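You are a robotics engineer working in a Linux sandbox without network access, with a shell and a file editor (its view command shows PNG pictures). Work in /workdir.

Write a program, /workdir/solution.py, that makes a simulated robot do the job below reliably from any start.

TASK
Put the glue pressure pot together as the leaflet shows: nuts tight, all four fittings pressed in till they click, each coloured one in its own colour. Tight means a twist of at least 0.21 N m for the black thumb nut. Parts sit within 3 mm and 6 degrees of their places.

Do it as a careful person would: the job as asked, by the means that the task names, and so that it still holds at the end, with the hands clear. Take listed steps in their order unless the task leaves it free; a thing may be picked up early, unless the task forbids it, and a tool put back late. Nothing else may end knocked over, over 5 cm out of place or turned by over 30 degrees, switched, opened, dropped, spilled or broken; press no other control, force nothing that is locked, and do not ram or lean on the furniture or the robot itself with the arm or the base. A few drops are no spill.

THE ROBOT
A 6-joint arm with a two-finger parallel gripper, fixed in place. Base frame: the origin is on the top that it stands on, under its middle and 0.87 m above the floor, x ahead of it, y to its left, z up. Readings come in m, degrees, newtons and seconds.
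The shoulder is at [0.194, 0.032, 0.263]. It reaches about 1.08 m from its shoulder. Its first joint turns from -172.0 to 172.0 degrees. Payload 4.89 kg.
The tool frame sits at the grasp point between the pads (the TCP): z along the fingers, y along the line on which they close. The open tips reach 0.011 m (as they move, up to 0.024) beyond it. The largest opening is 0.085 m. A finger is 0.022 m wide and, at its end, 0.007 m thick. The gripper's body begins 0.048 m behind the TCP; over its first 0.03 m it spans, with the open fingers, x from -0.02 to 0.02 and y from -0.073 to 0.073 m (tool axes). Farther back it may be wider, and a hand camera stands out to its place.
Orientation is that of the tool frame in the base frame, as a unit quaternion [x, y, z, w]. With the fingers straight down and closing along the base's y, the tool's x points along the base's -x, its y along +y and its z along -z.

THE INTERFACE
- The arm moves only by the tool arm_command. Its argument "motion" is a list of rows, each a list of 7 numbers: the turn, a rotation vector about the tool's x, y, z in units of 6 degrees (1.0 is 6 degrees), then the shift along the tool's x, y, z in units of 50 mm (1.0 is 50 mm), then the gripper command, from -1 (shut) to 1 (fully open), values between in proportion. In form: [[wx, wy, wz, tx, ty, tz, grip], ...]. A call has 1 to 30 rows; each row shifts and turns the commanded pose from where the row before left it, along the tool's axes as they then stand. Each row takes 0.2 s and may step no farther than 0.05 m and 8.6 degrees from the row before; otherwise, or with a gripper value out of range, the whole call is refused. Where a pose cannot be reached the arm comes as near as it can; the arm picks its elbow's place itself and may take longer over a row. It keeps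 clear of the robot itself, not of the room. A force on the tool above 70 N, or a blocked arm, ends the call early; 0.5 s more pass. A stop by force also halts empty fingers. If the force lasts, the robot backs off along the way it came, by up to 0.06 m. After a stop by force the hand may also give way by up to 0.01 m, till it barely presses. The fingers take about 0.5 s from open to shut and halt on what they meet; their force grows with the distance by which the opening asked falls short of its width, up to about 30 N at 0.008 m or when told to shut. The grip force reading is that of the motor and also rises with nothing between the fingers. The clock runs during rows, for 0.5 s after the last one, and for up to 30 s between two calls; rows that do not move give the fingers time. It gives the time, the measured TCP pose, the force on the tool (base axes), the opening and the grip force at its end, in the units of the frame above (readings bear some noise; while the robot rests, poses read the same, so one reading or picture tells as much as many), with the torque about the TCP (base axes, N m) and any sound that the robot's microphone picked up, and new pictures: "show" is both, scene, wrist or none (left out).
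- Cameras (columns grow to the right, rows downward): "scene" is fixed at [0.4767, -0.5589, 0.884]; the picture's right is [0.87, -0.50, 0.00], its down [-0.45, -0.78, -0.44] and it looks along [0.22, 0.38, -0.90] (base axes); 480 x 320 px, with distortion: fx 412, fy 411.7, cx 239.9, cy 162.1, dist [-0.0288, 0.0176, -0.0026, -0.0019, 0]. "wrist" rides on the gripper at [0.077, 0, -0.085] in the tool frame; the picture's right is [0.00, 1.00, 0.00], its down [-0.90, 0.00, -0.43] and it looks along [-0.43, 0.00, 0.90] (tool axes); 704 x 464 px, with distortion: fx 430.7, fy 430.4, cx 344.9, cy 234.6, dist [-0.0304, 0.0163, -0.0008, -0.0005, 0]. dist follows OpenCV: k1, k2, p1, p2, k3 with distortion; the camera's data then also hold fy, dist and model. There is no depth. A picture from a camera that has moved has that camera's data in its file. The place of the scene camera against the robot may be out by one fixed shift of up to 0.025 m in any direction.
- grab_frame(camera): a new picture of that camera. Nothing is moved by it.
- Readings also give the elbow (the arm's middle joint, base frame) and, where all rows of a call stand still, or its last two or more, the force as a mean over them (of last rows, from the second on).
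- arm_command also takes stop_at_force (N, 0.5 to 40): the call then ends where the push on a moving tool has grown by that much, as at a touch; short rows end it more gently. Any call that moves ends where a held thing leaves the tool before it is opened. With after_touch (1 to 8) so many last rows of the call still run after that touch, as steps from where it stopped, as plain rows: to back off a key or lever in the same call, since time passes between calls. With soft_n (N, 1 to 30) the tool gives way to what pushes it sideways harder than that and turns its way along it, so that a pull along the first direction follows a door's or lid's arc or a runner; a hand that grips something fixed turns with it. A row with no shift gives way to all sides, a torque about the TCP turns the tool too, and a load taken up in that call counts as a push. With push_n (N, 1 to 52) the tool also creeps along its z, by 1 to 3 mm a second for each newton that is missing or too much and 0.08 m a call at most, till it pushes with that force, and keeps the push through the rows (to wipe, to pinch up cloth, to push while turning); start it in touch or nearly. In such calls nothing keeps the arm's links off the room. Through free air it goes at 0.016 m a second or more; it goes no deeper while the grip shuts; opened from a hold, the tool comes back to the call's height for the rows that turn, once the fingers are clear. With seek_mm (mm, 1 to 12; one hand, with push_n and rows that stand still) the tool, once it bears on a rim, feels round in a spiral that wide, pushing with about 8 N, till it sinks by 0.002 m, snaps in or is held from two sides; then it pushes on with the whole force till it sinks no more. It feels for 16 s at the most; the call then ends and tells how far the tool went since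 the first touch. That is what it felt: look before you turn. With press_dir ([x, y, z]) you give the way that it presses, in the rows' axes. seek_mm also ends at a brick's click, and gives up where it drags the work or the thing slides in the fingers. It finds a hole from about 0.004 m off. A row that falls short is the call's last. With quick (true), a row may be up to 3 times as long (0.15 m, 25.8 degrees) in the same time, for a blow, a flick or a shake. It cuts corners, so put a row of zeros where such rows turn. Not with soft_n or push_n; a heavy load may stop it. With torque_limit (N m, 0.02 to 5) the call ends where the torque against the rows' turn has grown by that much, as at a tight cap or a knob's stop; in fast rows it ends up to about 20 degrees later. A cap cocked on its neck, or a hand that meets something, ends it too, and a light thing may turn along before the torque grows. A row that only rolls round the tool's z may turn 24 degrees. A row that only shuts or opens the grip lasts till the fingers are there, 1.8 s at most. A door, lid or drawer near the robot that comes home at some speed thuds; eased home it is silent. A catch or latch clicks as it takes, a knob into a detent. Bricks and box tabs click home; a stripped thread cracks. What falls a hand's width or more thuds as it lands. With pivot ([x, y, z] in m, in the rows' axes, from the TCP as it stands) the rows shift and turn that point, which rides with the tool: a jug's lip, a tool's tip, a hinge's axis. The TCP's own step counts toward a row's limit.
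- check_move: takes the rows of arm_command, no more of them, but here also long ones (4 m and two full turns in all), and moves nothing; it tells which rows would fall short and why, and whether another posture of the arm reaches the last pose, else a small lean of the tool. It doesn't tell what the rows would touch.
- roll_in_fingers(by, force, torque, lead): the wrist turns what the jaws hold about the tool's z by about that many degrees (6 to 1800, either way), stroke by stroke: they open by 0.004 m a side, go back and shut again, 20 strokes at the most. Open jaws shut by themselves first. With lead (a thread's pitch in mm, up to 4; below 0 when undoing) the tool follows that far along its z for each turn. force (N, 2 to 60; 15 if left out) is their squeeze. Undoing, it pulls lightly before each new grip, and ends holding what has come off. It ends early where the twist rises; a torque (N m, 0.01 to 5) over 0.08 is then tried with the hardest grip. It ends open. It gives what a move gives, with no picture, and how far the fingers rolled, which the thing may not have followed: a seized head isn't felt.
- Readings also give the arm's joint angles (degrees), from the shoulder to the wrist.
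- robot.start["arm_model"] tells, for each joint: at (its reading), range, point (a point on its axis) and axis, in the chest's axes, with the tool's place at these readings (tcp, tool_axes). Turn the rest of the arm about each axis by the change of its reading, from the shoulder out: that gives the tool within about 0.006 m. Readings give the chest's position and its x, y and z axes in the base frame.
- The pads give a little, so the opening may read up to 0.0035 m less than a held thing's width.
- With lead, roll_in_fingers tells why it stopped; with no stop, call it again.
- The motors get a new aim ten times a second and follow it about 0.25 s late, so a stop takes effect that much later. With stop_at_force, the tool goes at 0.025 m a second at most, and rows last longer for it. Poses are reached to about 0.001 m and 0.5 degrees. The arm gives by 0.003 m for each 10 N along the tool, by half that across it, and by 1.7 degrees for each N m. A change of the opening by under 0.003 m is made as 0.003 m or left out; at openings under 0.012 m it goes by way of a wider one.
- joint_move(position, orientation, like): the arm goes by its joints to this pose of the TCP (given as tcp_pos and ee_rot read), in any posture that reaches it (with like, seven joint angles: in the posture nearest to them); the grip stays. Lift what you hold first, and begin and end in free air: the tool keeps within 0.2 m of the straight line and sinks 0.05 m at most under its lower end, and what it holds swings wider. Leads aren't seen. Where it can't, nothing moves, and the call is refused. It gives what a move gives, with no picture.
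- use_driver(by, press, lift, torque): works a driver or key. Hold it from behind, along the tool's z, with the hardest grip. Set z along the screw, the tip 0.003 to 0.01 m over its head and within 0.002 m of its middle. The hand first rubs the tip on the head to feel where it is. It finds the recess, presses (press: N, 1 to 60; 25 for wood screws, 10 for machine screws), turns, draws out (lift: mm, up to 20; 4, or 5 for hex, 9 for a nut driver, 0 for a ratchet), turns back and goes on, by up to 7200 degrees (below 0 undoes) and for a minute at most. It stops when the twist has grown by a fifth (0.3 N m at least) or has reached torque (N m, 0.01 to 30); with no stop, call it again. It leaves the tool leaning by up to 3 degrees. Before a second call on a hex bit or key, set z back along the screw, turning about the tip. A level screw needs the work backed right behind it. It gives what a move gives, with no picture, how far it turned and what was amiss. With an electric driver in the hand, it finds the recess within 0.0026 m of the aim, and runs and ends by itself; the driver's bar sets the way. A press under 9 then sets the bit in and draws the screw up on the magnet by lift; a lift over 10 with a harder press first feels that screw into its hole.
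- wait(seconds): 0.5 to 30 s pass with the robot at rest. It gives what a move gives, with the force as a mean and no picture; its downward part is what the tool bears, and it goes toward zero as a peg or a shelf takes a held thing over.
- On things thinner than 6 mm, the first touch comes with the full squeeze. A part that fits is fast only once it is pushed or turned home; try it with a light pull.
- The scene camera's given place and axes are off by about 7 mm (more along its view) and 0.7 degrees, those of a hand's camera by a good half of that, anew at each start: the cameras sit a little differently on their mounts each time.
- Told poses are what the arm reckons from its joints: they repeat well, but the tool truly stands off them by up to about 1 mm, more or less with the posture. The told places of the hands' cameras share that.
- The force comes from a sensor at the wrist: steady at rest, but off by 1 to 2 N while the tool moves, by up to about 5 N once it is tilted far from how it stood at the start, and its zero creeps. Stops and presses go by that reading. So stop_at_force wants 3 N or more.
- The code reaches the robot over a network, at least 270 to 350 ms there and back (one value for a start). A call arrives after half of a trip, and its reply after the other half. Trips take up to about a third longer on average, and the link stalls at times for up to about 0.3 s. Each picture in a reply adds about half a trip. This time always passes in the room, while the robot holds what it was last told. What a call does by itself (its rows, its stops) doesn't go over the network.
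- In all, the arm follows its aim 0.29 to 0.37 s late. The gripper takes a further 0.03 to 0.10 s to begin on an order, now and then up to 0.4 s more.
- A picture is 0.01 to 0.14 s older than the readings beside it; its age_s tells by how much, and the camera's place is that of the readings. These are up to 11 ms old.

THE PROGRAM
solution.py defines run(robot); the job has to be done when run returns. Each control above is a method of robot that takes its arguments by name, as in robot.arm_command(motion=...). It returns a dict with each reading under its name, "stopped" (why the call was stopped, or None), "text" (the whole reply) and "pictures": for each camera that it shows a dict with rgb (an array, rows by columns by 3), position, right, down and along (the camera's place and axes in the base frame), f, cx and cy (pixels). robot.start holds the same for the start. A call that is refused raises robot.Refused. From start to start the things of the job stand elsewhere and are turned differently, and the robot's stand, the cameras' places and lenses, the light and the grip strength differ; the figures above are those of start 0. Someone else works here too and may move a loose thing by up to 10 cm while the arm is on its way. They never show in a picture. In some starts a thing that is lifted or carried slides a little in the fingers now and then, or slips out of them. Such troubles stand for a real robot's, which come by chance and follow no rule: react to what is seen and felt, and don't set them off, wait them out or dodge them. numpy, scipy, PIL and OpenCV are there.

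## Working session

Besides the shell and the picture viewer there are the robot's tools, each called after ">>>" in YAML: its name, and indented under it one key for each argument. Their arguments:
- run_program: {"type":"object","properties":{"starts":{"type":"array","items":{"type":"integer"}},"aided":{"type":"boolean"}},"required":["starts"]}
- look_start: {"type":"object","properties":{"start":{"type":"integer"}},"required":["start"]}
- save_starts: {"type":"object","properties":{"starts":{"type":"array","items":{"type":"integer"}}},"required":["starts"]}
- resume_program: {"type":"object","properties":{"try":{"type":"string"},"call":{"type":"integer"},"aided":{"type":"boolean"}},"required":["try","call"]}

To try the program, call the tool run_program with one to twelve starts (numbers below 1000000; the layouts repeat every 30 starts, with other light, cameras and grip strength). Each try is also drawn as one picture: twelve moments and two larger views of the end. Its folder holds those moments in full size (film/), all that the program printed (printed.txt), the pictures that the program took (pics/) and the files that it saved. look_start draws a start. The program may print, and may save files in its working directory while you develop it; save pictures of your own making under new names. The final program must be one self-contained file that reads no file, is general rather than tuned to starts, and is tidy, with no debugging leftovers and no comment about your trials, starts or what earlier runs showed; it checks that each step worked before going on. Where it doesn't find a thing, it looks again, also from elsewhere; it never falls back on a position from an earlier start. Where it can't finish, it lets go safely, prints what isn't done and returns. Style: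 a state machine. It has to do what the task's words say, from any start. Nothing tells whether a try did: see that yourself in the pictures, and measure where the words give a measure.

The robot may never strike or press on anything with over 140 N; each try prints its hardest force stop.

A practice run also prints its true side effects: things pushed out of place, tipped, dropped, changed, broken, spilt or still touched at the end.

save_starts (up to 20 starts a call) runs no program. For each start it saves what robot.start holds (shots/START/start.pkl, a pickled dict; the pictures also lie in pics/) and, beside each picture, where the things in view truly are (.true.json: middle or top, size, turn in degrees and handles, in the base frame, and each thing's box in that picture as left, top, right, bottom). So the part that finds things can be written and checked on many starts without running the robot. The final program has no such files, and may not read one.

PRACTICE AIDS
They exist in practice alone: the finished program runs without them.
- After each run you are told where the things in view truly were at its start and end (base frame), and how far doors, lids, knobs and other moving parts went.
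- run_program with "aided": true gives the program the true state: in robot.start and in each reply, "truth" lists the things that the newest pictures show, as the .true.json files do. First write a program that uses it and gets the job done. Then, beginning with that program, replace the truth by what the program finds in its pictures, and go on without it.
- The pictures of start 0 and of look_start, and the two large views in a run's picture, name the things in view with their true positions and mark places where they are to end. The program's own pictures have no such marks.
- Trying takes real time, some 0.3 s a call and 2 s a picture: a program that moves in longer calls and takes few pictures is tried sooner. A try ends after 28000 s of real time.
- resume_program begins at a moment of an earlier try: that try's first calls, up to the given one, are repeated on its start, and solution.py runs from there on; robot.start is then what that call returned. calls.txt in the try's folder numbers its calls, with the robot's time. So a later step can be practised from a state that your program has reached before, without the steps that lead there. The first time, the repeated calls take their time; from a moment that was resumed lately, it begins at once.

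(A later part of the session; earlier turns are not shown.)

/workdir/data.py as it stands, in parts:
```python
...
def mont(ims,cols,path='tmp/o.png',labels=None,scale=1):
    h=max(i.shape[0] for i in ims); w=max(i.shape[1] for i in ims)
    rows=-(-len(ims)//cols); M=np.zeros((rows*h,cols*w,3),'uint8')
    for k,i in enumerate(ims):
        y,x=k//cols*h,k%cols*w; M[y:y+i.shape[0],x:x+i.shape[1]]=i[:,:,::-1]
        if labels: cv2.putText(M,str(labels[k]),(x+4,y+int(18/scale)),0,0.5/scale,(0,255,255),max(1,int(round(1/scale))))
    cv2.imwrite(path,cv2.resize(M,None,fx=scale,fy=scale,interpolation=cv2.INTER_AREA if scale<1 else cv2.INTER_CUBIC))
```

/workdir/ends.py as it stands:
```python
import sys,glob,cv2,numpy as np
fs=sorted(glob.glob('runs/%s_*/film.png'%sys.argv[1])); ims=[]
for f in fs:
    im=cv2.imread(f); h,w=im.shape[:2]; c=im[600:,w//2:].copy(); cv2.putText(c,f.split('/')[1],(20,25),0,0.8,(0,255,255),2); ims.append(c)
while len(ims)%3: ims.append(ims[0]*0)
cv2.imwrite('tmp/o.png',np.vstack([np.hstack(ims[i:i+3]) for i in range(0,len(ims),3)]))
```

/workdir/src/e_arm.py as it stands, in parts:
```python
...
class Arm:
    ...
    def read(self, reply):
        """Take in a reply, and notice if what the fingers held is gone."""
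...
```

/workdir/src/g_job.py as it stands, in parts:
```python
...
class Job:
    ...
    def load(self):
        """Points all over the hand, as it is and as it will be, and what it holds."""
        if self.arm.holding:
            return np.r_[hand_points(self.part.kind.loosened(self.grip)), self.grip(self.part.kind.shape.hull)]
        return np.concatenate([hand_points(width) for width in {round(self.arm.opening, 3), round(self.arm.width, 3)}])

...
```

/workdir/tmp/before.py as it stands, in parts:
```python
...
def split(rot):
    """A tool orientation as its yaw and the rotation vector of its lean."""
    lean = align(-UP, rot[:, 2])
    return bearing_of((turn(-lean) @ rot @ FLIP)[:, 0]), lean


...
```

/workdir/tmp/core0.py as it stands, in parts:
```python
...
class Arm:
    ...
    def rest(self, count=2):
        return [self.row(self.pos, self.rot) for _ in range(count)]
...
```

```bash
cd /workdir && python ends.py 035; ls runs/035_start83; grep -n -i "roll\|torque" runs/035_start83/calls.txt | cut -c1-260 | tail -20; cat runs/035_start83/printed.txt | tail -5; sed -n 330,600p src/g_job.py
```

```text
calls.txt
film
film.png
pics
printed.txt
solution.py
149:149 697.5 s roll_in_fingers
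150:150 761.5 s roll_in_fingers
151:151 777.7 s roll_in_fingers
155:155 849.7 s roll_in_fingers
156:156 915.6 s roll_in_fingers
157:157 932.1 s roll_in_fingers
161:161 1004.5 s roll_in_fingers
162:162 1067.0 s roll_in_fingers
163:163 1081.7 s roll_in_fingers
167:167 1104.7 s roll_in_fingers
171:171 1127.2 s roll_in_fingers
175:175 1149.8 s roll_in_fingers
179:179 1172.9 s roll_in_fingers
183:183 1192.7 s roll_in_fingers
187:187 1212.7 s roll_in_fingers
CARRY: the part slipped out of the fingers
The pressure pot is put together.
            pose = pose.spun(needle_yaw(views[-1], pose) - pose.yaw)
        lead.pose = pose
        self.leads, self.part = None, bench.note(kind, pose)
        self.ledges = bench.ledges(views, self.part)
        if self.in_seat(pose):
            bench.loose.remove(self.part)
            self.enter(pose)
            return self.tick_off(pose)
        return State.APPROACH

    def search(self):
        """Follow up the next thing that looks like the lost part."""
        lead = next(self.leads, None)
        if not lead:
            self.part, self.setbacks = None, self.setbacks + PATIENCE // 2
            raise Setback(f'the {self.step.kind.name} is nowhere to be seen')
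        self.part = self.bench.note(lead.kind, lead.pose)
        return State.LOCATE

    def approach(self):
        """Choose a grasp, go just above it, and see that the part is still there."""
        part, shape = self.part, self.part.kind.shape
        for self.stage in range(int(part.pose.tilt > 8), 3):
            berths = self.berths(self.stage)
            tool = berths and self.planner.grasp(part, berths, self.shunned, self.ledges)
            if tool:
                break
        else:
            raise Setback(f'there is no way to take the {part.kind.name}')
        self.grip = tool.inverse @ part.pose
        self.shunned.append(tool.rot[:, 1])
        self.arm.opening = part.kind.spread(self.grip)
        view = self.go(hover(tool, hand_points(self.arm.opening), part), look=True)
        others = self.bench.around(part.middle, but=part)
        pose = fit([view], shape, part.pose, (2, 2, 1, 0.3, 0.3, 2), others, windows=(8, 6, 4, 3, 2, 2))
        support = view.support(shape, pose, others)
        if support.mean() < 0.25 and len(support) > 15:
            self.shunned.pop()
            raise Setback(f'the {part.kind.name} is not where it was')
        self.goal, part.pose = tool + (pose.pos - part.pose.pos), pose
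        return State.GRASP

    def grasp(self):
        """Come down over the part, close on it and ease it up. If a finger lands on a board's edge, hold it higher."""
        arm, kind, span = self.arm, self.part.kind, self.part.kind.span(self.grip)
        if arm.feel(self.goal, 6, 5 * MM):
            if arm.tool.pos[2] - self.goal.pos[2] > 10 * MM:
                raise Setback(f'something is in the way of the {kind.name}')
            arm.glide(arm.tool + UP * (tip(span) - tip(arm.width) + 0.5 * MM))
        arm.grip(0)
        if abs(arm.width - span) > 4.5 * MM:
            raise Setback(f'the fingers did not close on the {kind.name}')
        self.grip, self.origin = arm.tool.inverse @ self.part.pose, arm.tool
        self.grip.pos[1] = (self.goal.inverse @ self.part.pose).pos[1]
        self.bench.loose.remove(self.part)
        arm.holding, arm.clicked = span, False
        if arm.feel(arm.tool + UP * 8 * MM, 15, 2 * MM):
            arm.let_go(kind.spread(self.grip))
            self.bench.loose.append(self.part)
            raise Setback(f'the {kind.name} is stuck')
        self.goal, self.tried = None, False
        return State.CARRY

    def carry(self):
        """Bring the part over its berth, high enough to pass over all that is there."""
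        self.choose_berth()
        height = max((self.berth.entry + 20) * MM, headroom(self.goal(self.load), self.bench.tubes()))
        self.view = self.go(self.goal + UP * height, look=True)
        return State.AIM

    def aim(self):
        """See the part in the fingers and its seat in one picture, and line them up."""
        arm, kind = self.arm, self.part.kind
        for _ in range(5):
            if self.view.exposed(kind.shape, self.held, self.bench.things()) > 0.7:
                support, pose = in_hand(self.view, kind, self.held)
                if support >= kind.plain:
                    self.grip = arm.tool.inverse @ pose
                elif self.berth.final:
                    print(f'The {kind.name} sits badly in the fingers.')
                    self.stage, self.goal = 1, None
                    return State.CARRY
            if self.berth.final:
                self.track(self.view, [(kind.shape, self.held)])
            self.choose_berth()
            above = self.goal + UP * (self.berth.entry + 5) * MM
            off = length(above(self.grip.pos) - self.held.pos), length(turn_of(above.rot @ arm.tool.rot.T)) / DEG
            if off[0] < 1.5 * MM and off[1] < 1.5:
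                break
            self.view = arm.glide(above, look=True) if off[0] < 30 * MM and off[1] < 14 else self.go(above, look=True)
        return State.SEAT

    def seat(self):
        """Lower the part till it bears, and feel for the way in if it has caught on the rim."""
        arm, berth, kind = self.arm, self.berth, self.part.kind

        def caught():
            return (arm.tool.pos[2] - self.goal.pos[2]) / MM > max(3.3, min(berth.entry / 3, 5), berth.drop)

        if not arm.feel(self.goal + UP * (-5 if berth.final else -15) * MM, 4) and berth.final and kind is NUT:
            self.stage, self.goal = 1, None
            raise Setback('the nut does not bear on its stud')
        if berth.entry and caught():
            arm.seek(2.5 if kind is LID else 4)
            arm.feel(arm.tool + UP * (self.goal.pos[2] - 5 * MM - arm.tool.pos[2]), 5)
            if caught():
                raise Setback(f'the {kind.name} does not go in')
        if not berth.final:
            return State.RELEASE
        return State.THREAD if kind is NUT else State.PRESS if kind in FITTINGS else State.RELEASE

    def thread(self):
        """Start the nut on its stud, and try it with a light pull."""
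        arm = self.arm
        arm.screw(240, self.held)
        start = arm.tool
        arm.feel(start + UP * 5 * MM, 4, MM)
        if arm.tool.pos[2] - start.pos[2] > 2.5 * MM:
            self.goal = None
            raise Setback('the nut did not take the thread')
        return State.RELEASE

    def press(self):
        self.arm.feel(self.arm.tool + UP * -13 * MM, 32, MM)
        return State.RELEASE

    def release(self):
        kind, pose = self.part.kind, self.goal @ self.grip
        self.arm.let_go(kind.loosened(self.grip))
        if not self.berth.final:
            self.part, self.shunned = self.bench.note(kind, pose), []
            raise Setback(f'the {kind.name} has been put down, to be taken anew')
        self.enter(pose)
        self.rise()
        return State.CHECK

    def check(self):
        """See that the part sits in its place: from above, and from the sides if that does not show it."""
        bench, part, kind = self.bench, self.part, self.part.kind
        self.arm.opening = WIDEST
        target = bench.pot((part.pose.pos + UP * 0.11) / 2)
        for view in self.looks([(target, 0, 0.24, -18), (target, -70, 0.24, 10), (target, 70, 0.24, 10)]):
            if kind is not LID:
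                self.track(view)
            pose, others = bench.pot @ part.pose, [(other.kind.shape, other.pose) for other in bench.assembly[:-1]]
            if kind is LID:
                pose = settle(view, kind.shape, pose, 15 * MM, 0, others, coloured=False)[1]
                pose = pose.spun(twist(view, kind.shape, pose, others))
            pose = fit([view], kind.shape, pose, (2, 2, 1, 1, 1, 2), others)
            if self.in_seat(pose) and view.support(kind.shape, pose, others).mean() > kind.plain:
                return self.tick_off(pose)
        bench.fitted.remove(part)
        self.fallback, self.part = State.LOCATE, bench.note(kind, bench.pot @ part.pose)
        raise Setback(f'the {kind.name} does not seem to be in its place')

    def press_top(self):
        """Press a fitting that has not clicked home with the tips of the shut fingers."""
        arm, bench = self.arm, self.bench
        top = (bench.pot @ self.part.pose)(UP * self.part.kind.shape.height)
        tools = [Pose(top + UP * tip(0), hand(arm.kinematics.bearing(top) + yaw)) for yaw in range(-90, 90, 15)]
        tool = max(tools, key=lambda tool: clearance((tool + UP * 12 * MM)(hand_points(0.0)), bench.tubes()))
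        arm.grip(0)
        self.go(tool + UP * 12 * MM)
        arm.feel(tool + UP * -20 * MM, 40, 1.5 * MM)
        self.rise()
        if not arm.clicked:
            raise Setback(f'the {self.part.kind.name} has not clicked')
        return State.CHECK

    def tighten(self):
        """Run all nuts down, tighten them, and go round once more to see that each still takes the twist."""
        nuts = [part for part in self.bench.fitted if part.kind is NUT]
        for torque, nut in itertools.product((SNUG, TIGHT), nuts):
            self.drive(nut, torque)
        if max(self.drive(nut, TIGHT) for nut in nuts) > 120:
            raise Setback('a nut did not stay tight')
        self.tightened = True
        return State.NEXT_STEP

    def drive(self, nut, torque):
        """Turn a nut till it takes the torque; gives the degrees that the fingers rolled."""
        arm, bench, total = self.arm, self.bench, 0.0

        def over():
            place = bench.pot(nut.pose.pos + UP * (NUT.hold - NUT.reach) * MM)
            return Pose(place + UP * tip(NUT.width * MM), hand(arm.kinematics.bearing(place)))

        arm.opening = NUT.spread(Pose())
        self.track(self.go(over() + UP * 30 * MM, look=True))
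        arm.feel(over(), 6, 5 * MM)
        if arm.tool.pos[2] - over().pos[2] > 3 * MM:
            raise Setback('something is in the way of a nut')
        for _ in range(5):
            rolled, tight = arm.roll(900, torque)
            total += rolled
            nut.pose.pos[2] = max(NUT_DOWN, nut.pose.pos[2] - rolled / 360 * THREAD * MM)
            if tight:
                self.rise()
                return total
        raise Setback('a nut turns without getting tight')

    # ---- trouble, and the end

    def back_off(self):
        """Get clear after a setback. A held part is tried once more, and then put down to be taken anew."""
        arm = self.arm
        if arm.holding:
            if self.tried:
                self.stage, self.goal = max(self.stage, 1), None
            self.tried = True
            self.rise()
            return State.CARRY
        if arm.opening < 10 * MM and self.part:
            arm.let_go(self.part.kind.spread(self.grip))
        self.rise()
        if self.fallback is State.LOCATE and self.part not in self.bench.loose:
            self.lose(arm.tool.pos)
        return State.FIND_POT if self.bench.homes else self.fallback

    def find_pot(self):
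        """See where the pot stands, for it may have been pushed; then take the step up again."""
        base = self.bench.base
        for view in self.sweep(base.middle):
            with suppress(Setback):
                self.track(view)
                return self.fallback
            for rating, pose in find(view, base.kind, base.foot, 0.2, count=3)[:1]:
                if rating > base.kind.sure:
                    self.bench.move_base(base.pose.spun(wrap(pose.yaw - base.pose.yaw, base.kind.period))
                                         + (pose.pos - base.pose.pos) * [1, 1, 0])
                    self.track(self.look(self.bench.base.middle, 0, 0.28, -10))
                    return self.fallback
        raise Setback('the pot is nowhere to be seen')

    def give_up(self):
        """Put what is in the fingers back where it came from."""
        if self.arm.holding:
            self.go(self.origin + UP * 45 * MM)
            self.arm.feel(self.origin + UP * -10 * MM, 4)
            self.arm.let_go(self.part.kind.loosened(self.grip))
        return State.FINISH

    def finish(self):
        self.rise()
        self.arm.follow([self.arm.tool + UP * 0.08])
        return self.report()


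def run(robot):
    Job(robot).run()
```

View /workdir/tmp/o.png

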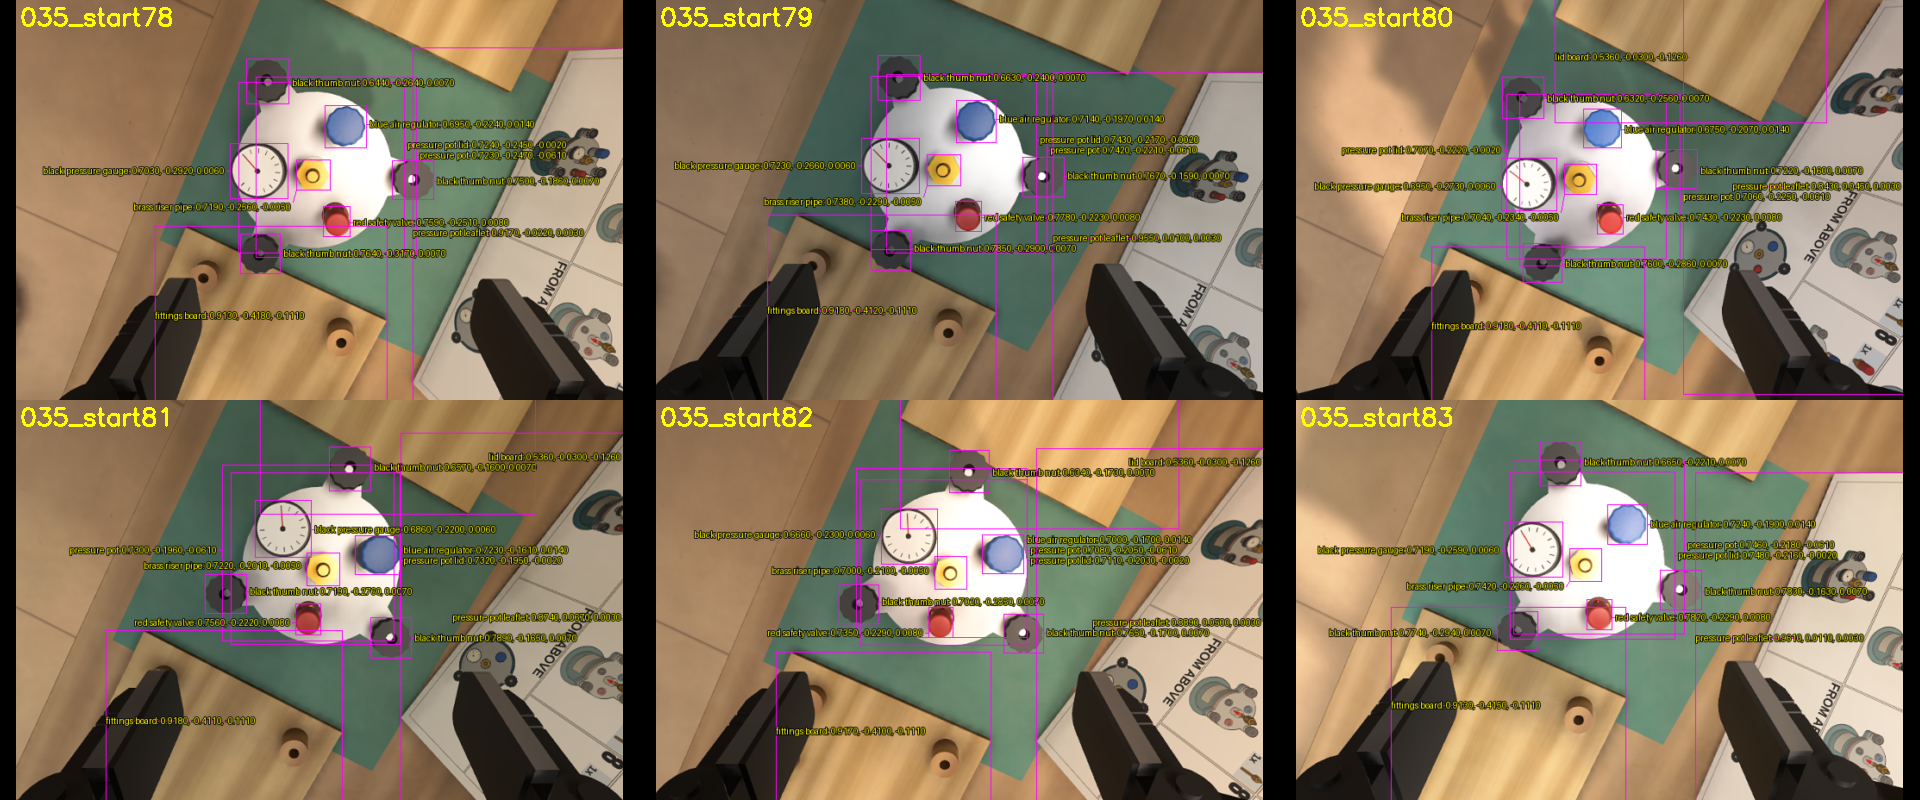

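```bash
cd /workdir && cat fm.py; ls runs/035_start83/pics | head -100 | tr '\n' ' '; ls runs/035_start83/film
```

```text
# fm.py run cols scale idx...  montage of a final run's pictures
import sys,cv2,numpy as np,data
run=sys.argv[1]; ims=[]
for i in sys.argv[4:]:
    im=cv2.imread('runs/%s/pics/%03d_wrist.png'%(run,int(i)))[...,::-1]; ims.append((255*(im/255.)**0.8).astype('uint8'))
data.mont(ims,int(sys.argv[2]),labels=sys.argv[4:],scale=float(sys.argv[3]))
000_scene.json 000_scene.png 000_wrist.json 000_wrist.png 001_wrist.json 001_wrist.png 002_wrist.json 002_wrist.png 004_wrist.json 004_wrist.png 005_wrist.json 005_wrist.png 007_wrist.json 007_wrist.png 008_wrist.json 008_wrist.png 010_wrist.json 010_wrist.png 011_wrist.json 011_wrist.png 013_wrist.json 013_wrist.png 017_wrist.json 017_wrist.png 018_wrist.json 018_wrist.png 020_wrist.json 020_wrist.png 022_wrist.json 022_wrist.png 024_wrist.json 024_wrist.png 026_wrist.json 026_wrist.png 028_wrist.json 028_wrist.png 029_wrist.json 029_wrist.png 031_wrist.json 031_wrist.png 032_wrist.json 032_wrist.png 037_wrist.json 037_wrist.png 039_wrist.json 039_wrist.png 044_wrist.json 044_wrist.png 045_wrist.json 045_wrist.png 047_wrist.json 047_wrist.png 048_wrist.json 048_wrist.png 053_wrist.json 053_wrist.png 054_wrist.json 054_wrist.png 059_wrist.json 059_wrist.png 061_wrist.json 061_wrist.png 062_wrist.json 062_wrist.png 063_wrist.json 063_wrist.png 068_wrist.json 068_wrist.png 069_wrist.json 069_wrist.png 074_wrist.json 074_wrist.png 075_wrist.json 075_wrist.png 077_wrist.json 077_wrist.png 078_wrist.json 078_wrist.png 083_wrist.json 083_wrist.png 084_wrist.json 084_wrist.png 091_wrist.json 091_wrist.png 092_wrist.json 092_wrist.png 093_wrist.json 093_wrist.png 094_wrist.json 094_wrist.png 099_wrist.json 099_wrist.png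 100_wrist.json 100_wrist.png 105_wrist.json 105_wrist.png 106_wrist.json 106_wrist.png 107_wrist.json 107_wrist.png 00_0s.png
01_40s.png
02_86s.png
03_174s.png
04_224s.png
05_287s.png
06_359s.png
07_449s.png
08_563s.png
09_916s.png
10_1193s.png
11_1435s.png
```

View /workdir/runs/035_start83/film.png

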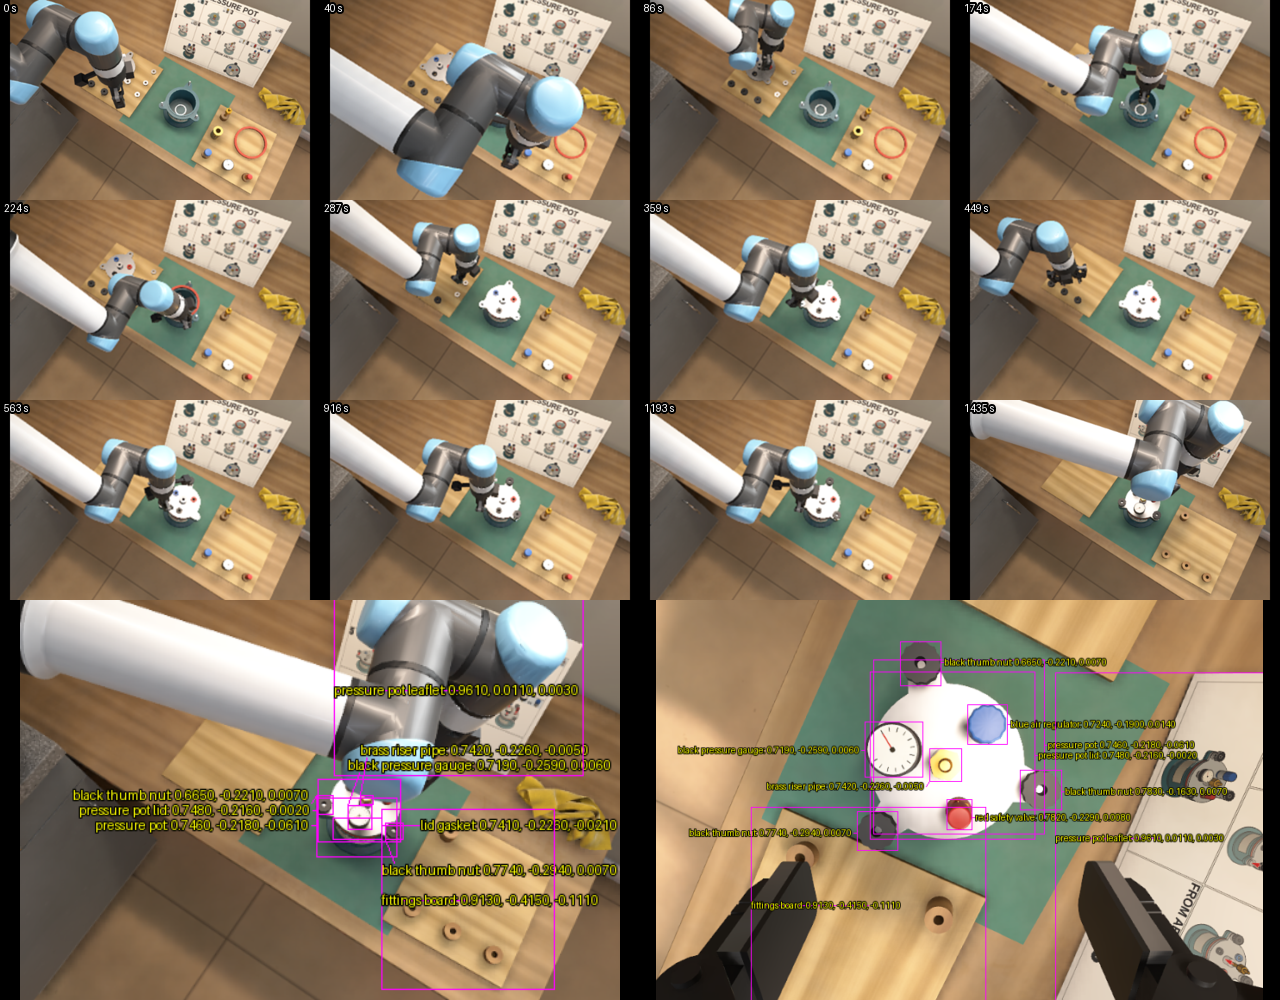

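```bash
cd /workdir && sed -n 1,200p runs/035_start83/calls.txt | awk '{printf "%s:%s ", $1, $4}' | cut -c1-3000; echo; cat runs/035_start83/pics/044_wrist.json | head -40; cat data.py | head -60
```

```text
1:arm_command 2:arm_command 3:arm_command 4:arm_command 5:arm_command 6:arm_command 7:arm_command 8:arm_command 9:arm_command 10:arm_command 11:arm_command 12:arm_command 13:arm_command 14:arm_command 15:arm_command 16:arm_command 17:arm_command 18:arm_command 19:arm_command 20:arm_command 21:arm_command 22:arm_command 23:arm_command 24:arm_command 25:arm_command 26:arm_command 27:arm_command 28:arm_command 29:arm_command 30:arm_command 31:arm_command 32:arm_command 33:arm_command 34:arm_command 35:arm_command 36:arm_command 37:arm_command 38:arm_command 39:arm_command 40:arm_command 41:arm_command 42:arm_command 43:arm_command 44:arm_command 45:arm_command 46:arm_command 47:arm_command 48:arm_command 49:arm_command 50:arm_command 51:arm_command 52:arm_command 53:arm_command 54:arm_command 55:arm_command 56:arm_command 57:arm_command 58:arm_command 59:arm_command 60:arm_command 61:arm_command 62:arm_command 63:arm_command 64:arm_command 65:arm_command 66:arm_command 67:arm_command 68:arm_command 69:arm_command 70:arm_command 71:arm_command 72:arm_command 73:arm_command 74:arm_command 75:arm_command 76:arm_command 77:arm_command 78:arm_command 79:arm_command 80:arm_command 81:arm_command 82:arm_command 83:arm_command 84:arm_command 85:arm_command 86:arm_command 87:arm_command 88:arm_command 89:arm_command 90:arm_command 91:arm_command 92:arm_command 93:arm_command 94:arm_command 95:arm_command 96:arm_command 97:arm_command 98:arm_command 99:arm_command 100:arm_command 101:arm_command 102:arm_command 103:arm_command 104:arm_command 105:arm_command 106:arm_command 107:arm_command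 108:arm_command 109:arm_command 110:arm_command 111:arm_command 112:arm_command 113:arm_command 114:arm_command 115:arm_command 116:arm_command 117:arm_command 118:arm_command 119:arm_command 120:arm_command 121:arm_command 122:arm_command 123:arm_command 124:arm_command 125:arm_command 126:arm_command 127:arm_command 128:arm_command 129:arm_command 130:arm_command 131:arm_command 132:arm_command 133:arm_command 134:arm_command 135:arm_command 136:arm_command 137:arm_command 138:arm_command 139:arm_command 140:arm_command 141:arm_command 142:arm_command 143:arm_command 144:arm_command 145:arm_command 146:arm_command 147:arm_command 148:arm_command 149:roll_in_fingers 150:roll_in_fingers 151:roll_in_fingers 152:arm_command 153:arm_command 154:arm_command 155:roll_in_fingers 156:roll_in_fingers 157:roll_in_fingers 158:arm_command 159:arm_command 160:arm_command 161:roll_in_fingers 162:roll_in_fingers 163:roll_in_fingers 164:arm_command 165:arm_command 166:arm_command 167:roll_in_fingers 168:arm_command 169:arm_command 170:arm_command 171:roll_in_fingers 172:arm_command 173:arm_command 174:arm_command 175:roll_in_fingers 176:arm_command 177:arm_command 178:arm_command 179:roll_in_fingers 180:arm_command 181:arm_command 182:arm_command 183:roll_in_fingers 184:arm_command 185:arm_command 186:arm_command 187:roll_in_fingers 188:arm_command 189:arm_command 190:arm_command 191:arm_

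{"position": [0.7116, -0.2149, 0.1694], "right": [0.3105, 0.9505, -0.0065], "down": [0.9425, -0.307, 0.1324], "along": [0.1238, -0.0473, -0.9912], "f": 430.7, "cx": 344.9, "cy": 234.6, "fy": 430.4, "dist": [-0.0304, 0.0163, -0.0008, -0.0005, 0], "model": "radial", "age_s": 0.035}import pickle,glob,cv2,numpy as np
def load(run):
    L=pickle.load(open(glob.glob('runs/'+run+'/log.pkl')[0],'rb'))
    return L
def pic(e,cam='wrist'):
    c=dict(e['reply']['pictures'][cam]); c['rgb']=cv2.imdecode(c['rgb'],1); return c
RUNS=['013_start1']+['014_start%d'%i for i in range(2,10)]
def mont(ims,cols,path='tmp/o.png',labels=None,scale=1):
    h=max(i.shape[0] for i in ims); w=max(i.shape[1] for i in ims)
    rows=-(-len(ims)//cols); M=np.zeros((rows*h,cols*w,3),'uint8')
    for k,i in enumerate(ims):
        y,x=k//cols*h,k%cols*w; M[y:y+i.shape[0],x:x+i.shape[1]]=i[:,:,::-1]
        if labels: cv2.putText(M,str(labels[k]),(x+4,y+int(18/scale)),0,0.5/scale,(0,255,255),max(1,int(round(1/scale))))
    cv2.imwrite(path,cv2.resize(M,None,fx=scale,fy=scale,interpolation=cv2.INTER_AREA if scale<1 else cv2.INTER_CUBIC))
```

```bash
cd /workdir && cat > hid.py <<'E'
# hid.py RUNNO...  the check pictures (0.24 m, straight over the pot) after the gasket and after the third washer
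import sys,glob,json,cv2,numpy as np,data
ims=[];lab=[]
for no in sys.argv[1:]:
  for d in sorted(glob.glob('runs/%s_start*'%no)):
    fs=sorted(glob.glob(d+'/pics/*_wrist.json')); C=[json.load(open(f)) for f in fs]
    last=C[-1]; p=np.array(last['position']); a=np.array(last['along'])
    over=[(f,c) for f,c in zip(fs,C) if np.dot(c['along'],[0,0,-1])>0.97 and np.linalg.norm(np.array(c['position'][:2])-p[:2])<0.11]
    def red(f):
        im=cv2.imread(f[:-4]+'png').astype(int); c=im[60:400,170:520]
        return ((c[...,2]>1.9*c[...,1])&(c[...,2]>90)).sum()
    first=int(open(d+'/calls.txt').read().split(' s roll_in')[0].split('\n')[-1].split()[0])
    over=[(f,c) for f,c in over if int(f.split('/')[-1][:3])<first]
    checks=[f for f,c in over if 0.17<c['position'][2]<0.26]
    g=max(checks,key=red); rest=[f for f in checks if f>g]
    for f in (g,rest[-4] if len(rest)>3 else rest[-1]):
        im=cv2.imread(f[:-4]+'png')[:,100:600,::-1]; ims.append(im); lab.append(d[9:]+' '+f.split('/')[-1][:3])
data.mont(ims,6,labels=lab,scale=0.62)
E
python hid.py 034 035
```

```text
(no output)
```

View /workdir/tmp/o.png

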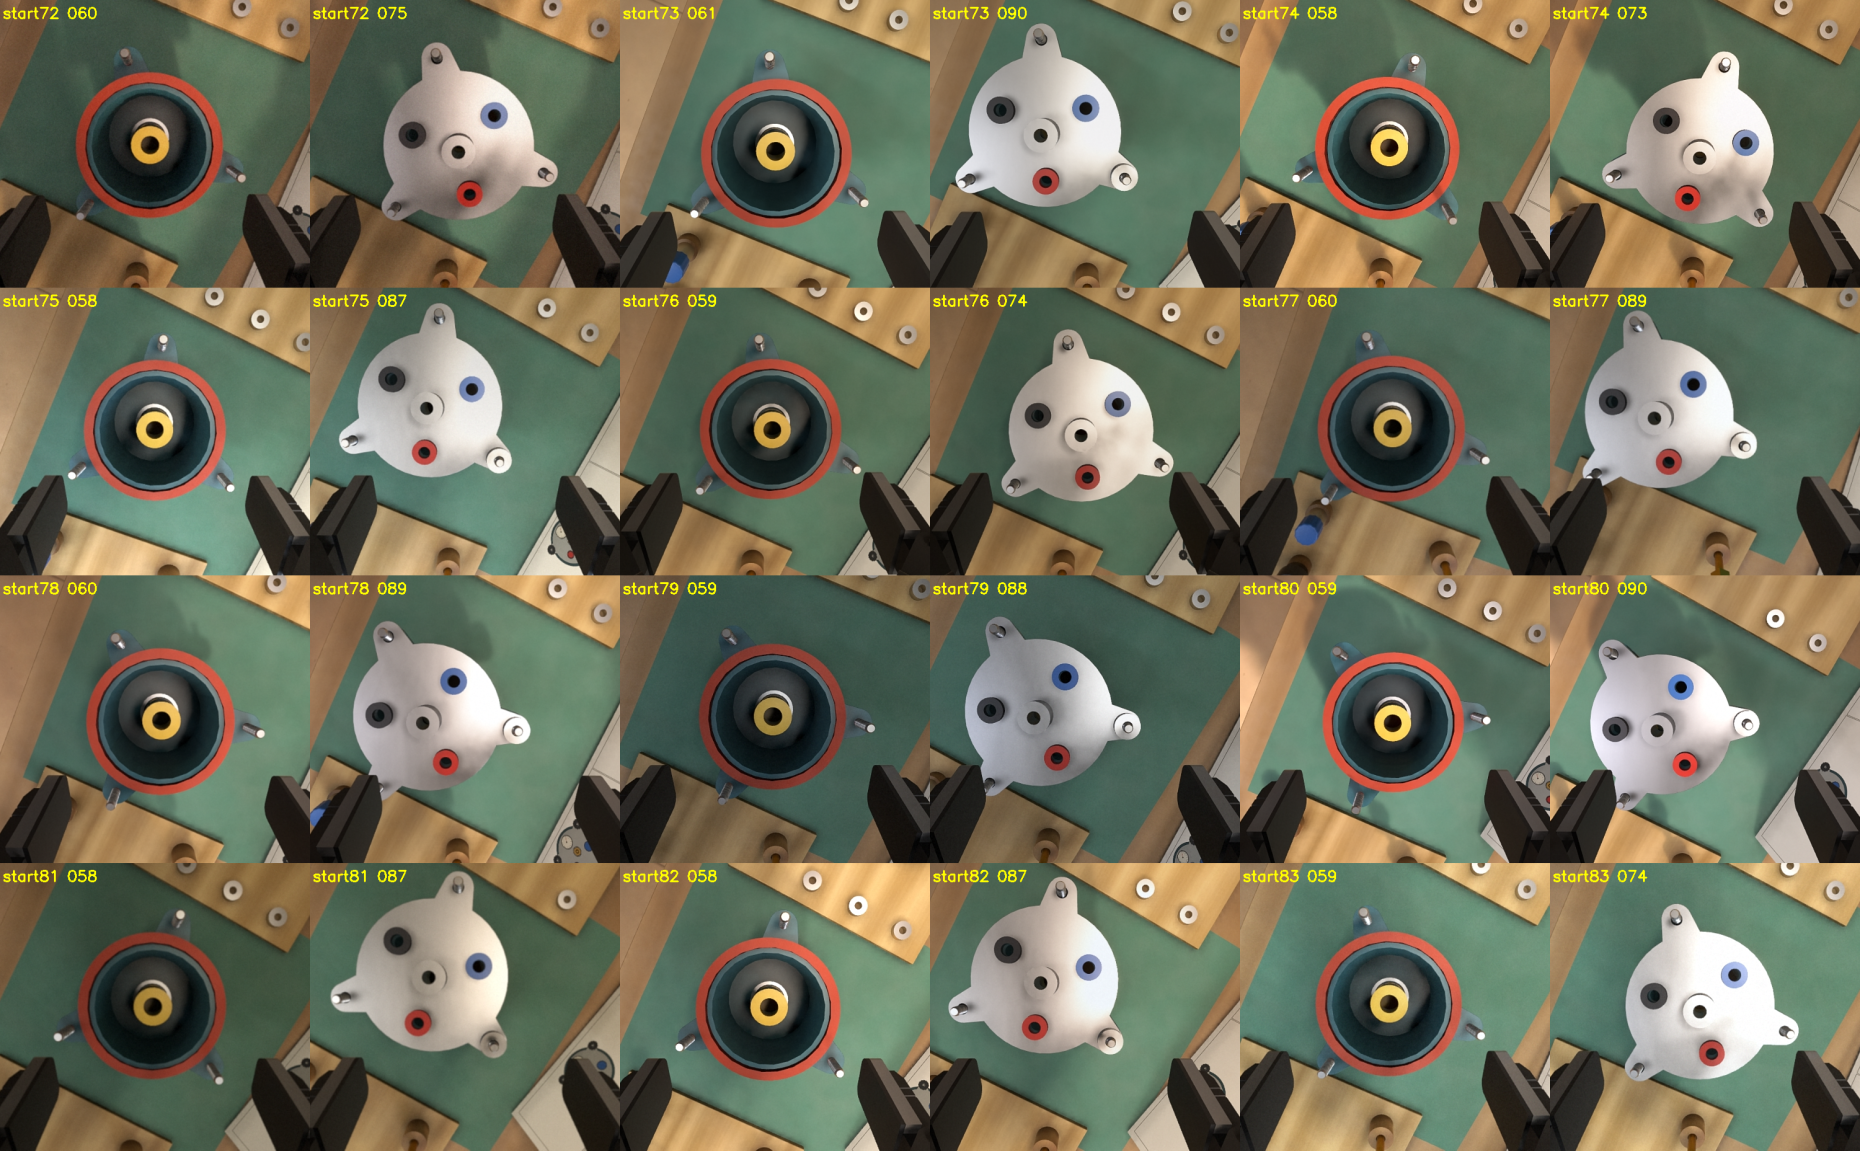

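>>> run_program:
  starts: [69,71,1084,2085,3086,4087]

```text
start 69: the program ran to its end; ended at 1428 s after 247 calls; force stops 0; side effects: none; picture: runs/036_start69/film.png
truly, at the start (base frame, m): pressure pot middle [0.735, -0.231, -0.061], turned -38.0 degrees; glue strainer middle [0.854, -0.348, -0.084], turned -45.0 degrees; lid gasket middle [0.981, -0.412, -0.118], turned -45.0 degrees; pressure pot lid middle [0.544, 0.028, -0.107], turned -45.0 degrees; thick washer middle [0.584, -0.12, -0.118], turned -45.0 degrees; thick washer middle [0.628, -0.076, -0.118], turned -45.0 degrees; thick washer middle [0.672, -0.033, -0.118], turned -45.0 degrees; black thumb nut middle [0.405, -0.033, -0.113], turned -45.0 degrees; black thumb nut middle [0.453, -0.081, -0.113], turned -45.0 degrees; black thumb nut middle [0.501, -0.129, -0.113], turned -45.0 degrees; blue air regulator middle [0.798, -0.412, -0.089], turned -45.0 degrees; black pressure gauge middle [0.858, -0.472, -0.097], turned -45.0 degrees; red safety valve middle [0.918, -0.532, -0.095], turned -45.0 degrees; brass riser pipe middle [0.914, -0.288, -0.068], turned -45.0 degrees; lid board middle [0.536, -0.03, -0.126], turned -45.0 degrees
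truly, at the end (base frame, m): pressure pot middle [0.733, -0.23, -0.061], turned -38.0 degrees; lid gasket middle [0.728, -0.238, -0.021], turned -110.0 degrees; pressure pot lid middle [0.734, -0.228, -0.002], turned -38.0 degrees; black thumb nut middle [0.756, -0.308, 0.007], turned -8.0 degrees; black thumb nut middle [0.652, -0.227, 0.007], turned -10.0 degrees; black thumb nut middle [0.774, -0.178, 0.007], turned -17.0 degrees; blue air regulator middle [0.712, -0.201, 0.014], turned -38.0 degrees; black pressure gauge middle [0.702, -0.269, 0.006], turned -42.0 degrees; red safety valve middle [0.766, -0.243, 0.008], turned -38.0 degrees; brass riser pipe middle [0.726, -0.238, -0.005], turned -38.0 degrees; fittings board middle [0.918, -0.412, -0.111], turned -45.0 degrees; pressure pot leaflet middle [0.865, 0.068, 0.003], turned -30.0 degrees; lid board middle [0.536, -0.03, -0.126], turned -45.0 degrees
CARRY: the part slipped out of the fingers
The pressure pot is put together.

start 71: the program ran to its end; ended at 1454 s after 255 calls; force stops 0; side effects: none; picture: runs/036_start71/film.png
truly, at the start (base frame, m): pressure pot middle [0.693, -0.233, -0.061], turned -22.0 degrees; glue strainer middle [0.858, -0.342, -0.084], turned -43.0 degrees; lid gasket middle [0.987, -0.401, -0.118], turned -43.0 degrees; pressure pot lid middle [0.53, 0.026, -0.107], turned -41.0 degrees; thick washer middle [0.581, -0.119, -0.118], turned -41.0 degrees; thick washer middle [0.621, -0.072, -0.118], turned -41.0 degrees; thick washer middle [0.661, -0.025, -0.118], turned -41.0 degrees; black thumb nut middle [0.396, -0.046, -0.113], turned -41.0 degrees; black thumb nut middle [0.447, -0.09, -0.113], turned -41.0 degrees; black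 thumb nut middle [0.499, -0.134, -0.113], turned -41.0 degrees; blue air regulator middle [0.803, -0.407, -0.089], turned -43.0 degrees; black pressure gauge middle [0.866, -0.465, -0.097], turned -43.0 degrees; red safety valve middle [0.928, -0.523, -0.095], turned -43.0 degrees; brass riser pipe middle [0.916, -0.28, -0.068], turned -43.0 degrees; lid board middle [0.526, -0.032, -0.126], turned -41.0 degrees
truly, at the end (base frame, m): pressure pot middle [0.692, -0.233, -0.061], turned -22.0 degrees; lid gasket middle [0.689, -0.241, -0.021], turned 27.0 degrees; pressure pot lid middle [0.693, -0.23, -0.002], turned -22.0 degrees; black thumb nut middle [0.735, -0.301, 0.007], turned -25.0 degrees; black thumb nut middle [0.613, -0.252, 0.007], turned -33.0 degrees; black thumb nut middle [0.717, -0.171, 0.007], turned 17.0 degrees; blue air regulator middle [0.664, -0.21, 0.014], turned -52.0 degrees; black pressure gauge middle [0.673, -0.278, 0.006], turned -24.0 degrees; red safety valve middle [0.728, -0.236, 0.008], turned -24.0 degrees; brass riser pipe middle [0.688, -0.241, -0.005], turned -22.0 degrees; pressure pot leaflet middle [0.929, 0.019, 0.003], turned -40.0 degrees; fittings board middle [0.924, -0.403, -0.111], turned -43.0 degrees; lid board middle [0.526, -0.032, -0.126], turned -41.0 degrees
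APPROACH: the washer is not where it was
CARRY: the part slipped out of the fingers
The pressure pot is put together.

start 1084: the program ran to its end; ended at 1336 s after 233 calls; force stops 0; side effects: none; picture: runs/036_start1084/film.png
truly, at the start (base frame, m): pressure pot middle [0.712, -0.202, -0.061], turned -34.0 degrees; glue strainer middle [0.854, -0.349, -0.084], turned -40.0 degrees; lid gasket middle [0.986, -0.402, -0.118], turned -40.0 degrees; pressure pot lid middle [0.544, 0.029, -0.107], turned -45.0 degrees; thick washer middle [0.584, -0.12, -0.118], turned -45.0 degrees; thick washer middle [0.628, -0.076, -0.118], turned -45.0 degrees; thick washer middle [0.672, -0.032, -0.118], turned -45.0 degrees; black thumb nut middle [0.405, -0.033, -0.113], turned -45.0 degrees; black thumb nut middle [0.453, -0.081, -0.113], turned -45.0 degrees; black thumb nut middle [0.501, -0.129, -0.113], turned -45.0 degrees; blue air regulator middle [0.803, -0.418, -0.089], turned -40.0 degrees; black pressure gauge middle [0.868, -0.472, -0.097], turned -40.0 degrees; red safety valve middle [0.933, -0.527, -0.095], turned -40.0 degrees; brass riser pipe middle [0.909, -0.284, -0.068], turned -40.0 degrees; lid board middle [0.536, -0.03, -0.126], turned -45.0 degrees
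truly, at the end (base frame, m): pressure pot middle [0.71, -0.201, -0.061], turned -33.0 degrees; lid gasket middle [0.704, -0.209, -0.021], turned 15.0 degrees; pressure pot lid middle [0.711, -0.198, -0.002], turned -33.0 degrees; black thumb nut middle [0.739, -0.277, 0.007], turned -3.0 degrees; black thumb nut middle [0.629, -0.204, 0.007], turned -3.0 degrees; black thumb nut middle [0.747, -0.145, 0.007], turned -5.0 degrees; blue air regulator middle [0.687, -0.172, 0.014], turned -33.0 degrees; black pressure gauge middle [0.683, -0.241, 0.006], turned -31.0 degrees; red safety valve middle [0.745, -0.21, 0.008], turned -34.0 degrees; brass riser pipe middle [0.705, -0.208, -0.005], turned -33.0 degrees; pressure pot leaflet middle [0.89, 0.035, 0.003], turned -54.0 degrees; fittings board middle [0.923, -0.407, -0.111], turned -40.0 degrees; lid board middle [0.536, -0.03, -0.126], turned -45.0 degrees
The pressure pot is put together.

start 2085: the program ran to its end; ended at 1449 s after 247 calls; force stops 0; side effects: none; picture: runs/036_start2085/film.png
truly, at the start (base frame, m): pressure pot middle [0.705, -0.227, -0.061], turned -55.0 degrees; glue strainer middle [0.853, -0.352, -0.084], turned -40.0 degrees; lid gasket middle [0.985, -0.405, -0.118], turned -40.0 degrees; pressure pot lid middle [0.541, 0.035, -0.107], turned -45.0 degrees; thick washer middle [0.58, -0.114, -0.118], turned -45.0 degrees; thick washer middle [0.624, -0.07, -0.118], turned -45.0 degrees; thick washer middle [0.668, -0.027, -0.118], turned -45.0 degrees; black thumb nut middle [0.401, -0.027, -0.113], turned -45.0 degrees; black thumb nut middle [0.45, -0.075, -0.113], turned -45.0 degrees; black thumb nut middle [0.498, -0.123, -0.113],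 turned -45.0 degrees; blue air regulator middle [0.801, -0.419, -0.089], turned -40.0 degrees; black pressure gauge middle [0.866, -0.475, -0.097], turned -40.0 degrees; red safety valve middle [0.931, -0.53, -0.095], turned -40.0 degrees; brass riser pipe middle [0.908, -0.287, -0.068], turned -40.0 degrees; lid board middle [0.532, -0.024, -0.126], turned -45.0 degrees
truly, at the end (base frame, m): pressure pot middle [0.704, -0.227, -0.061], turned -55.0 degrees; lid gasket middle [0.697, -0.232, -0.021], turned 38.0 degrees; pressure pot lid middle [0.706, -0.225, -0.002], turned -55.0 degrees; black thumb nut middle [0.703, -0.308, 0.007], turned -33.0 degrees; black thumb nut middle [0.627, -0.2, 0.007], turned -31.0 degrees; black thumb nut middle [0.759, -0.189, 0.007], turned -10.0 degrees; blue air regulator middle [0.693, -0.192, 0.014], turned -55.0 degrees; black pressure gauge middle [0.663, -0.255, 0.006], turned -48.0 degrees; red safety valve middle [0.732, -0.248, 0.008], turned -55.0 degrees; brass riser pipe middle [0.696, -0.232, -0.005], turned -55.0 degrees; pressure pot leaflet middle [0.892, 0.002, 0.003], turned -44.0 degrees; fittings board middle [0.921, -0.41, -0.111], turned -41.0 degrees; lid board middle [0.532, -0.024, -0.126], turned -45.0 degrees
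APPROACH: the washer is not where it was
The pressure pot is put together.

start 3086: the program ran to its end; ended at 1357 s after 233 calls; force stops 0; side effects: none; picture: runs/036_start3086/film.png
truly, at the start (base frame, m): pressure pot middle [0.774, -0.219, -0.061], turned -49.0 degrees; glue strainer middle [0.854, -0.348, -0.084], turned -45.0 degrees; lid gasket middle [0.982, -0.411, -0.118], turned -45.0 degrees; pressure pot lid middle [0.544, 0.029, -0.107], turned -45.0 degrees; thick washer middle [0.584, -0.12, -0.118], turned -45.0 degrees; thick washer middle [0.628, -0.076, -0.118], turned -45.0 degrees; thick washer middle [0.672, -0.032, -0.118], turned -45.0 degrees; black thumb nut middle [0.405, -0.033, -0.113], turned -45.0 degrees; black thumb nut middle [0.453, -0.081, -0.113], turned -45.0 degrees; black thumb nut middle [0.501, -0.129, -0.113], turned -45.0 degrees; blue air regulator middle [0.798, -0.411, -0.089], turned -45.0 degrees; black pressure gauge middle [0.858, -0.471, -0.097], turned -45.0 degrees; red safety valve middle [0.918, -0.532, -0.095], turned -45.0 degrees; brass riser pipe middle [0.914, -0.288, -0.068], turned -45.0 degrees; lid board middle [0.536, -0.03, -0.126], turned -45.0 degrees
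truly, at the end (base frame, m): pressure pot middle [0.773, -0.219, -0.061], turned -49.0 degrees; pressure pot lid middle [0.775, -0.218, -0.002], turned -49.0 degrees; black thumb nut middle [0.781, -0.3, 0.007], turned -50.0 degrees; black thumb nut middle [0.694, -0.201, 0.007], turned -28.0 degrees; black thumb nut middle [0.823, -0.175, 0.007], turned -8.0 degrees; blue air regulator middle [0.758, -0.187, 0.014], turned -49.0 degrees; black pressure gauge middle [0.736, -0.252, 0.006], turned -46.0 degrees; red safety valve middle [0.804, -0.238, 0.008], turned -48.0 degrees; brass riser pipe middle [0.766, -0.226, -0.005], turned -49.0 degrees; pressure pot leaflet middle [0.938, 0.016, 0.003], turned -44.0 degrees; fittings board middle [0.918, -0.411, -0.111], turned -45.0 degrees
The pressure pot is put together.

start 4087: the program ran to its end; ended at 1432 s after 253 calls; force stops 0; side effects: none; picture: runs/036_start4087/film.png
truly, at the start (base frame, m): pressure pot middle [0.706, -0.189, -0.061], turned -40.0 degrees; glue strainer middle [0.854, -0.348, -0.084], turned -45.0 degrees; lid gasket middle [0.982, -0.411, -0.118], turned -45.0 degrees; pressure pot lid middle [0.538, 0.028, -0.107], turned -43.0 degrees; thick washer middle [0.583, -0.119, -0.118], turned -43.0 degrees; thick washer middle [0.625, -0.074, -0.118], turned -43.0 degrees; thick washer middle [0.667, -0.028, -0.118], turned -43.0 degrees; black thumb nut middle [0.401, -0.039, -0.113], turned -43.0 degrees; black thumb nut middle [0.451, -0.085, -0.113], turned -43.0 degrees; black thumb nut middle [0.501, -0.131, -0.113], turned -43.0 degrees; blue air regulator middle [0.798, -0.411, -0.089], turned -45.0 degrees; black pressure gauge middle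 [0.858, -0.471, -0.097], turned -45.0 degrees; red safety valve middle [0.918, -0.532, -0.095], turned -45.0 degrees; brass riser pipe middle [0.914, -0.288, -0.068], turned -45.0 degrees
truly, at the end (base frame, m): pressure pot middle [0.706, -0.19, -0.061], turned -40.0 degrees; pressure pot lid middle [0.708, -0.188, -0.002], turned -40.0 degrees; black thumb nut middle [0.726, -0.268, 0.007], turned -10.0 degrees; black thumb nut middle [0.625, -0.184, 0.007], turned -10.0 degrees; black thumb nut middle [0.748, -0.138, 0.007], turned -23.0 degrees; blue air regulator middle [0.686, -0.16, 0.014], turned -37.0 degrees; black pressure gauge middle [0.674, -0.229, 0.006], turned -38.0 degrees; red safety valve middle [0.739, -0.204, 0.008], turned -42.0 degrees; brass riser pipe middle [0.7, -0.198, -0.005], turned -40.0 degrees; pressure pot leaflet middle [0.944, -0.005, 0.003], turned -31.0 degrees; lid board middle [0.531, -0.03, -0.126], turned -43.0 degrees; fittings board middle [0.918, -0.411, -0.111], turned -45.0 degrees
CARRY: the part slipped out of the fingers
The pressure pot is put together.
```

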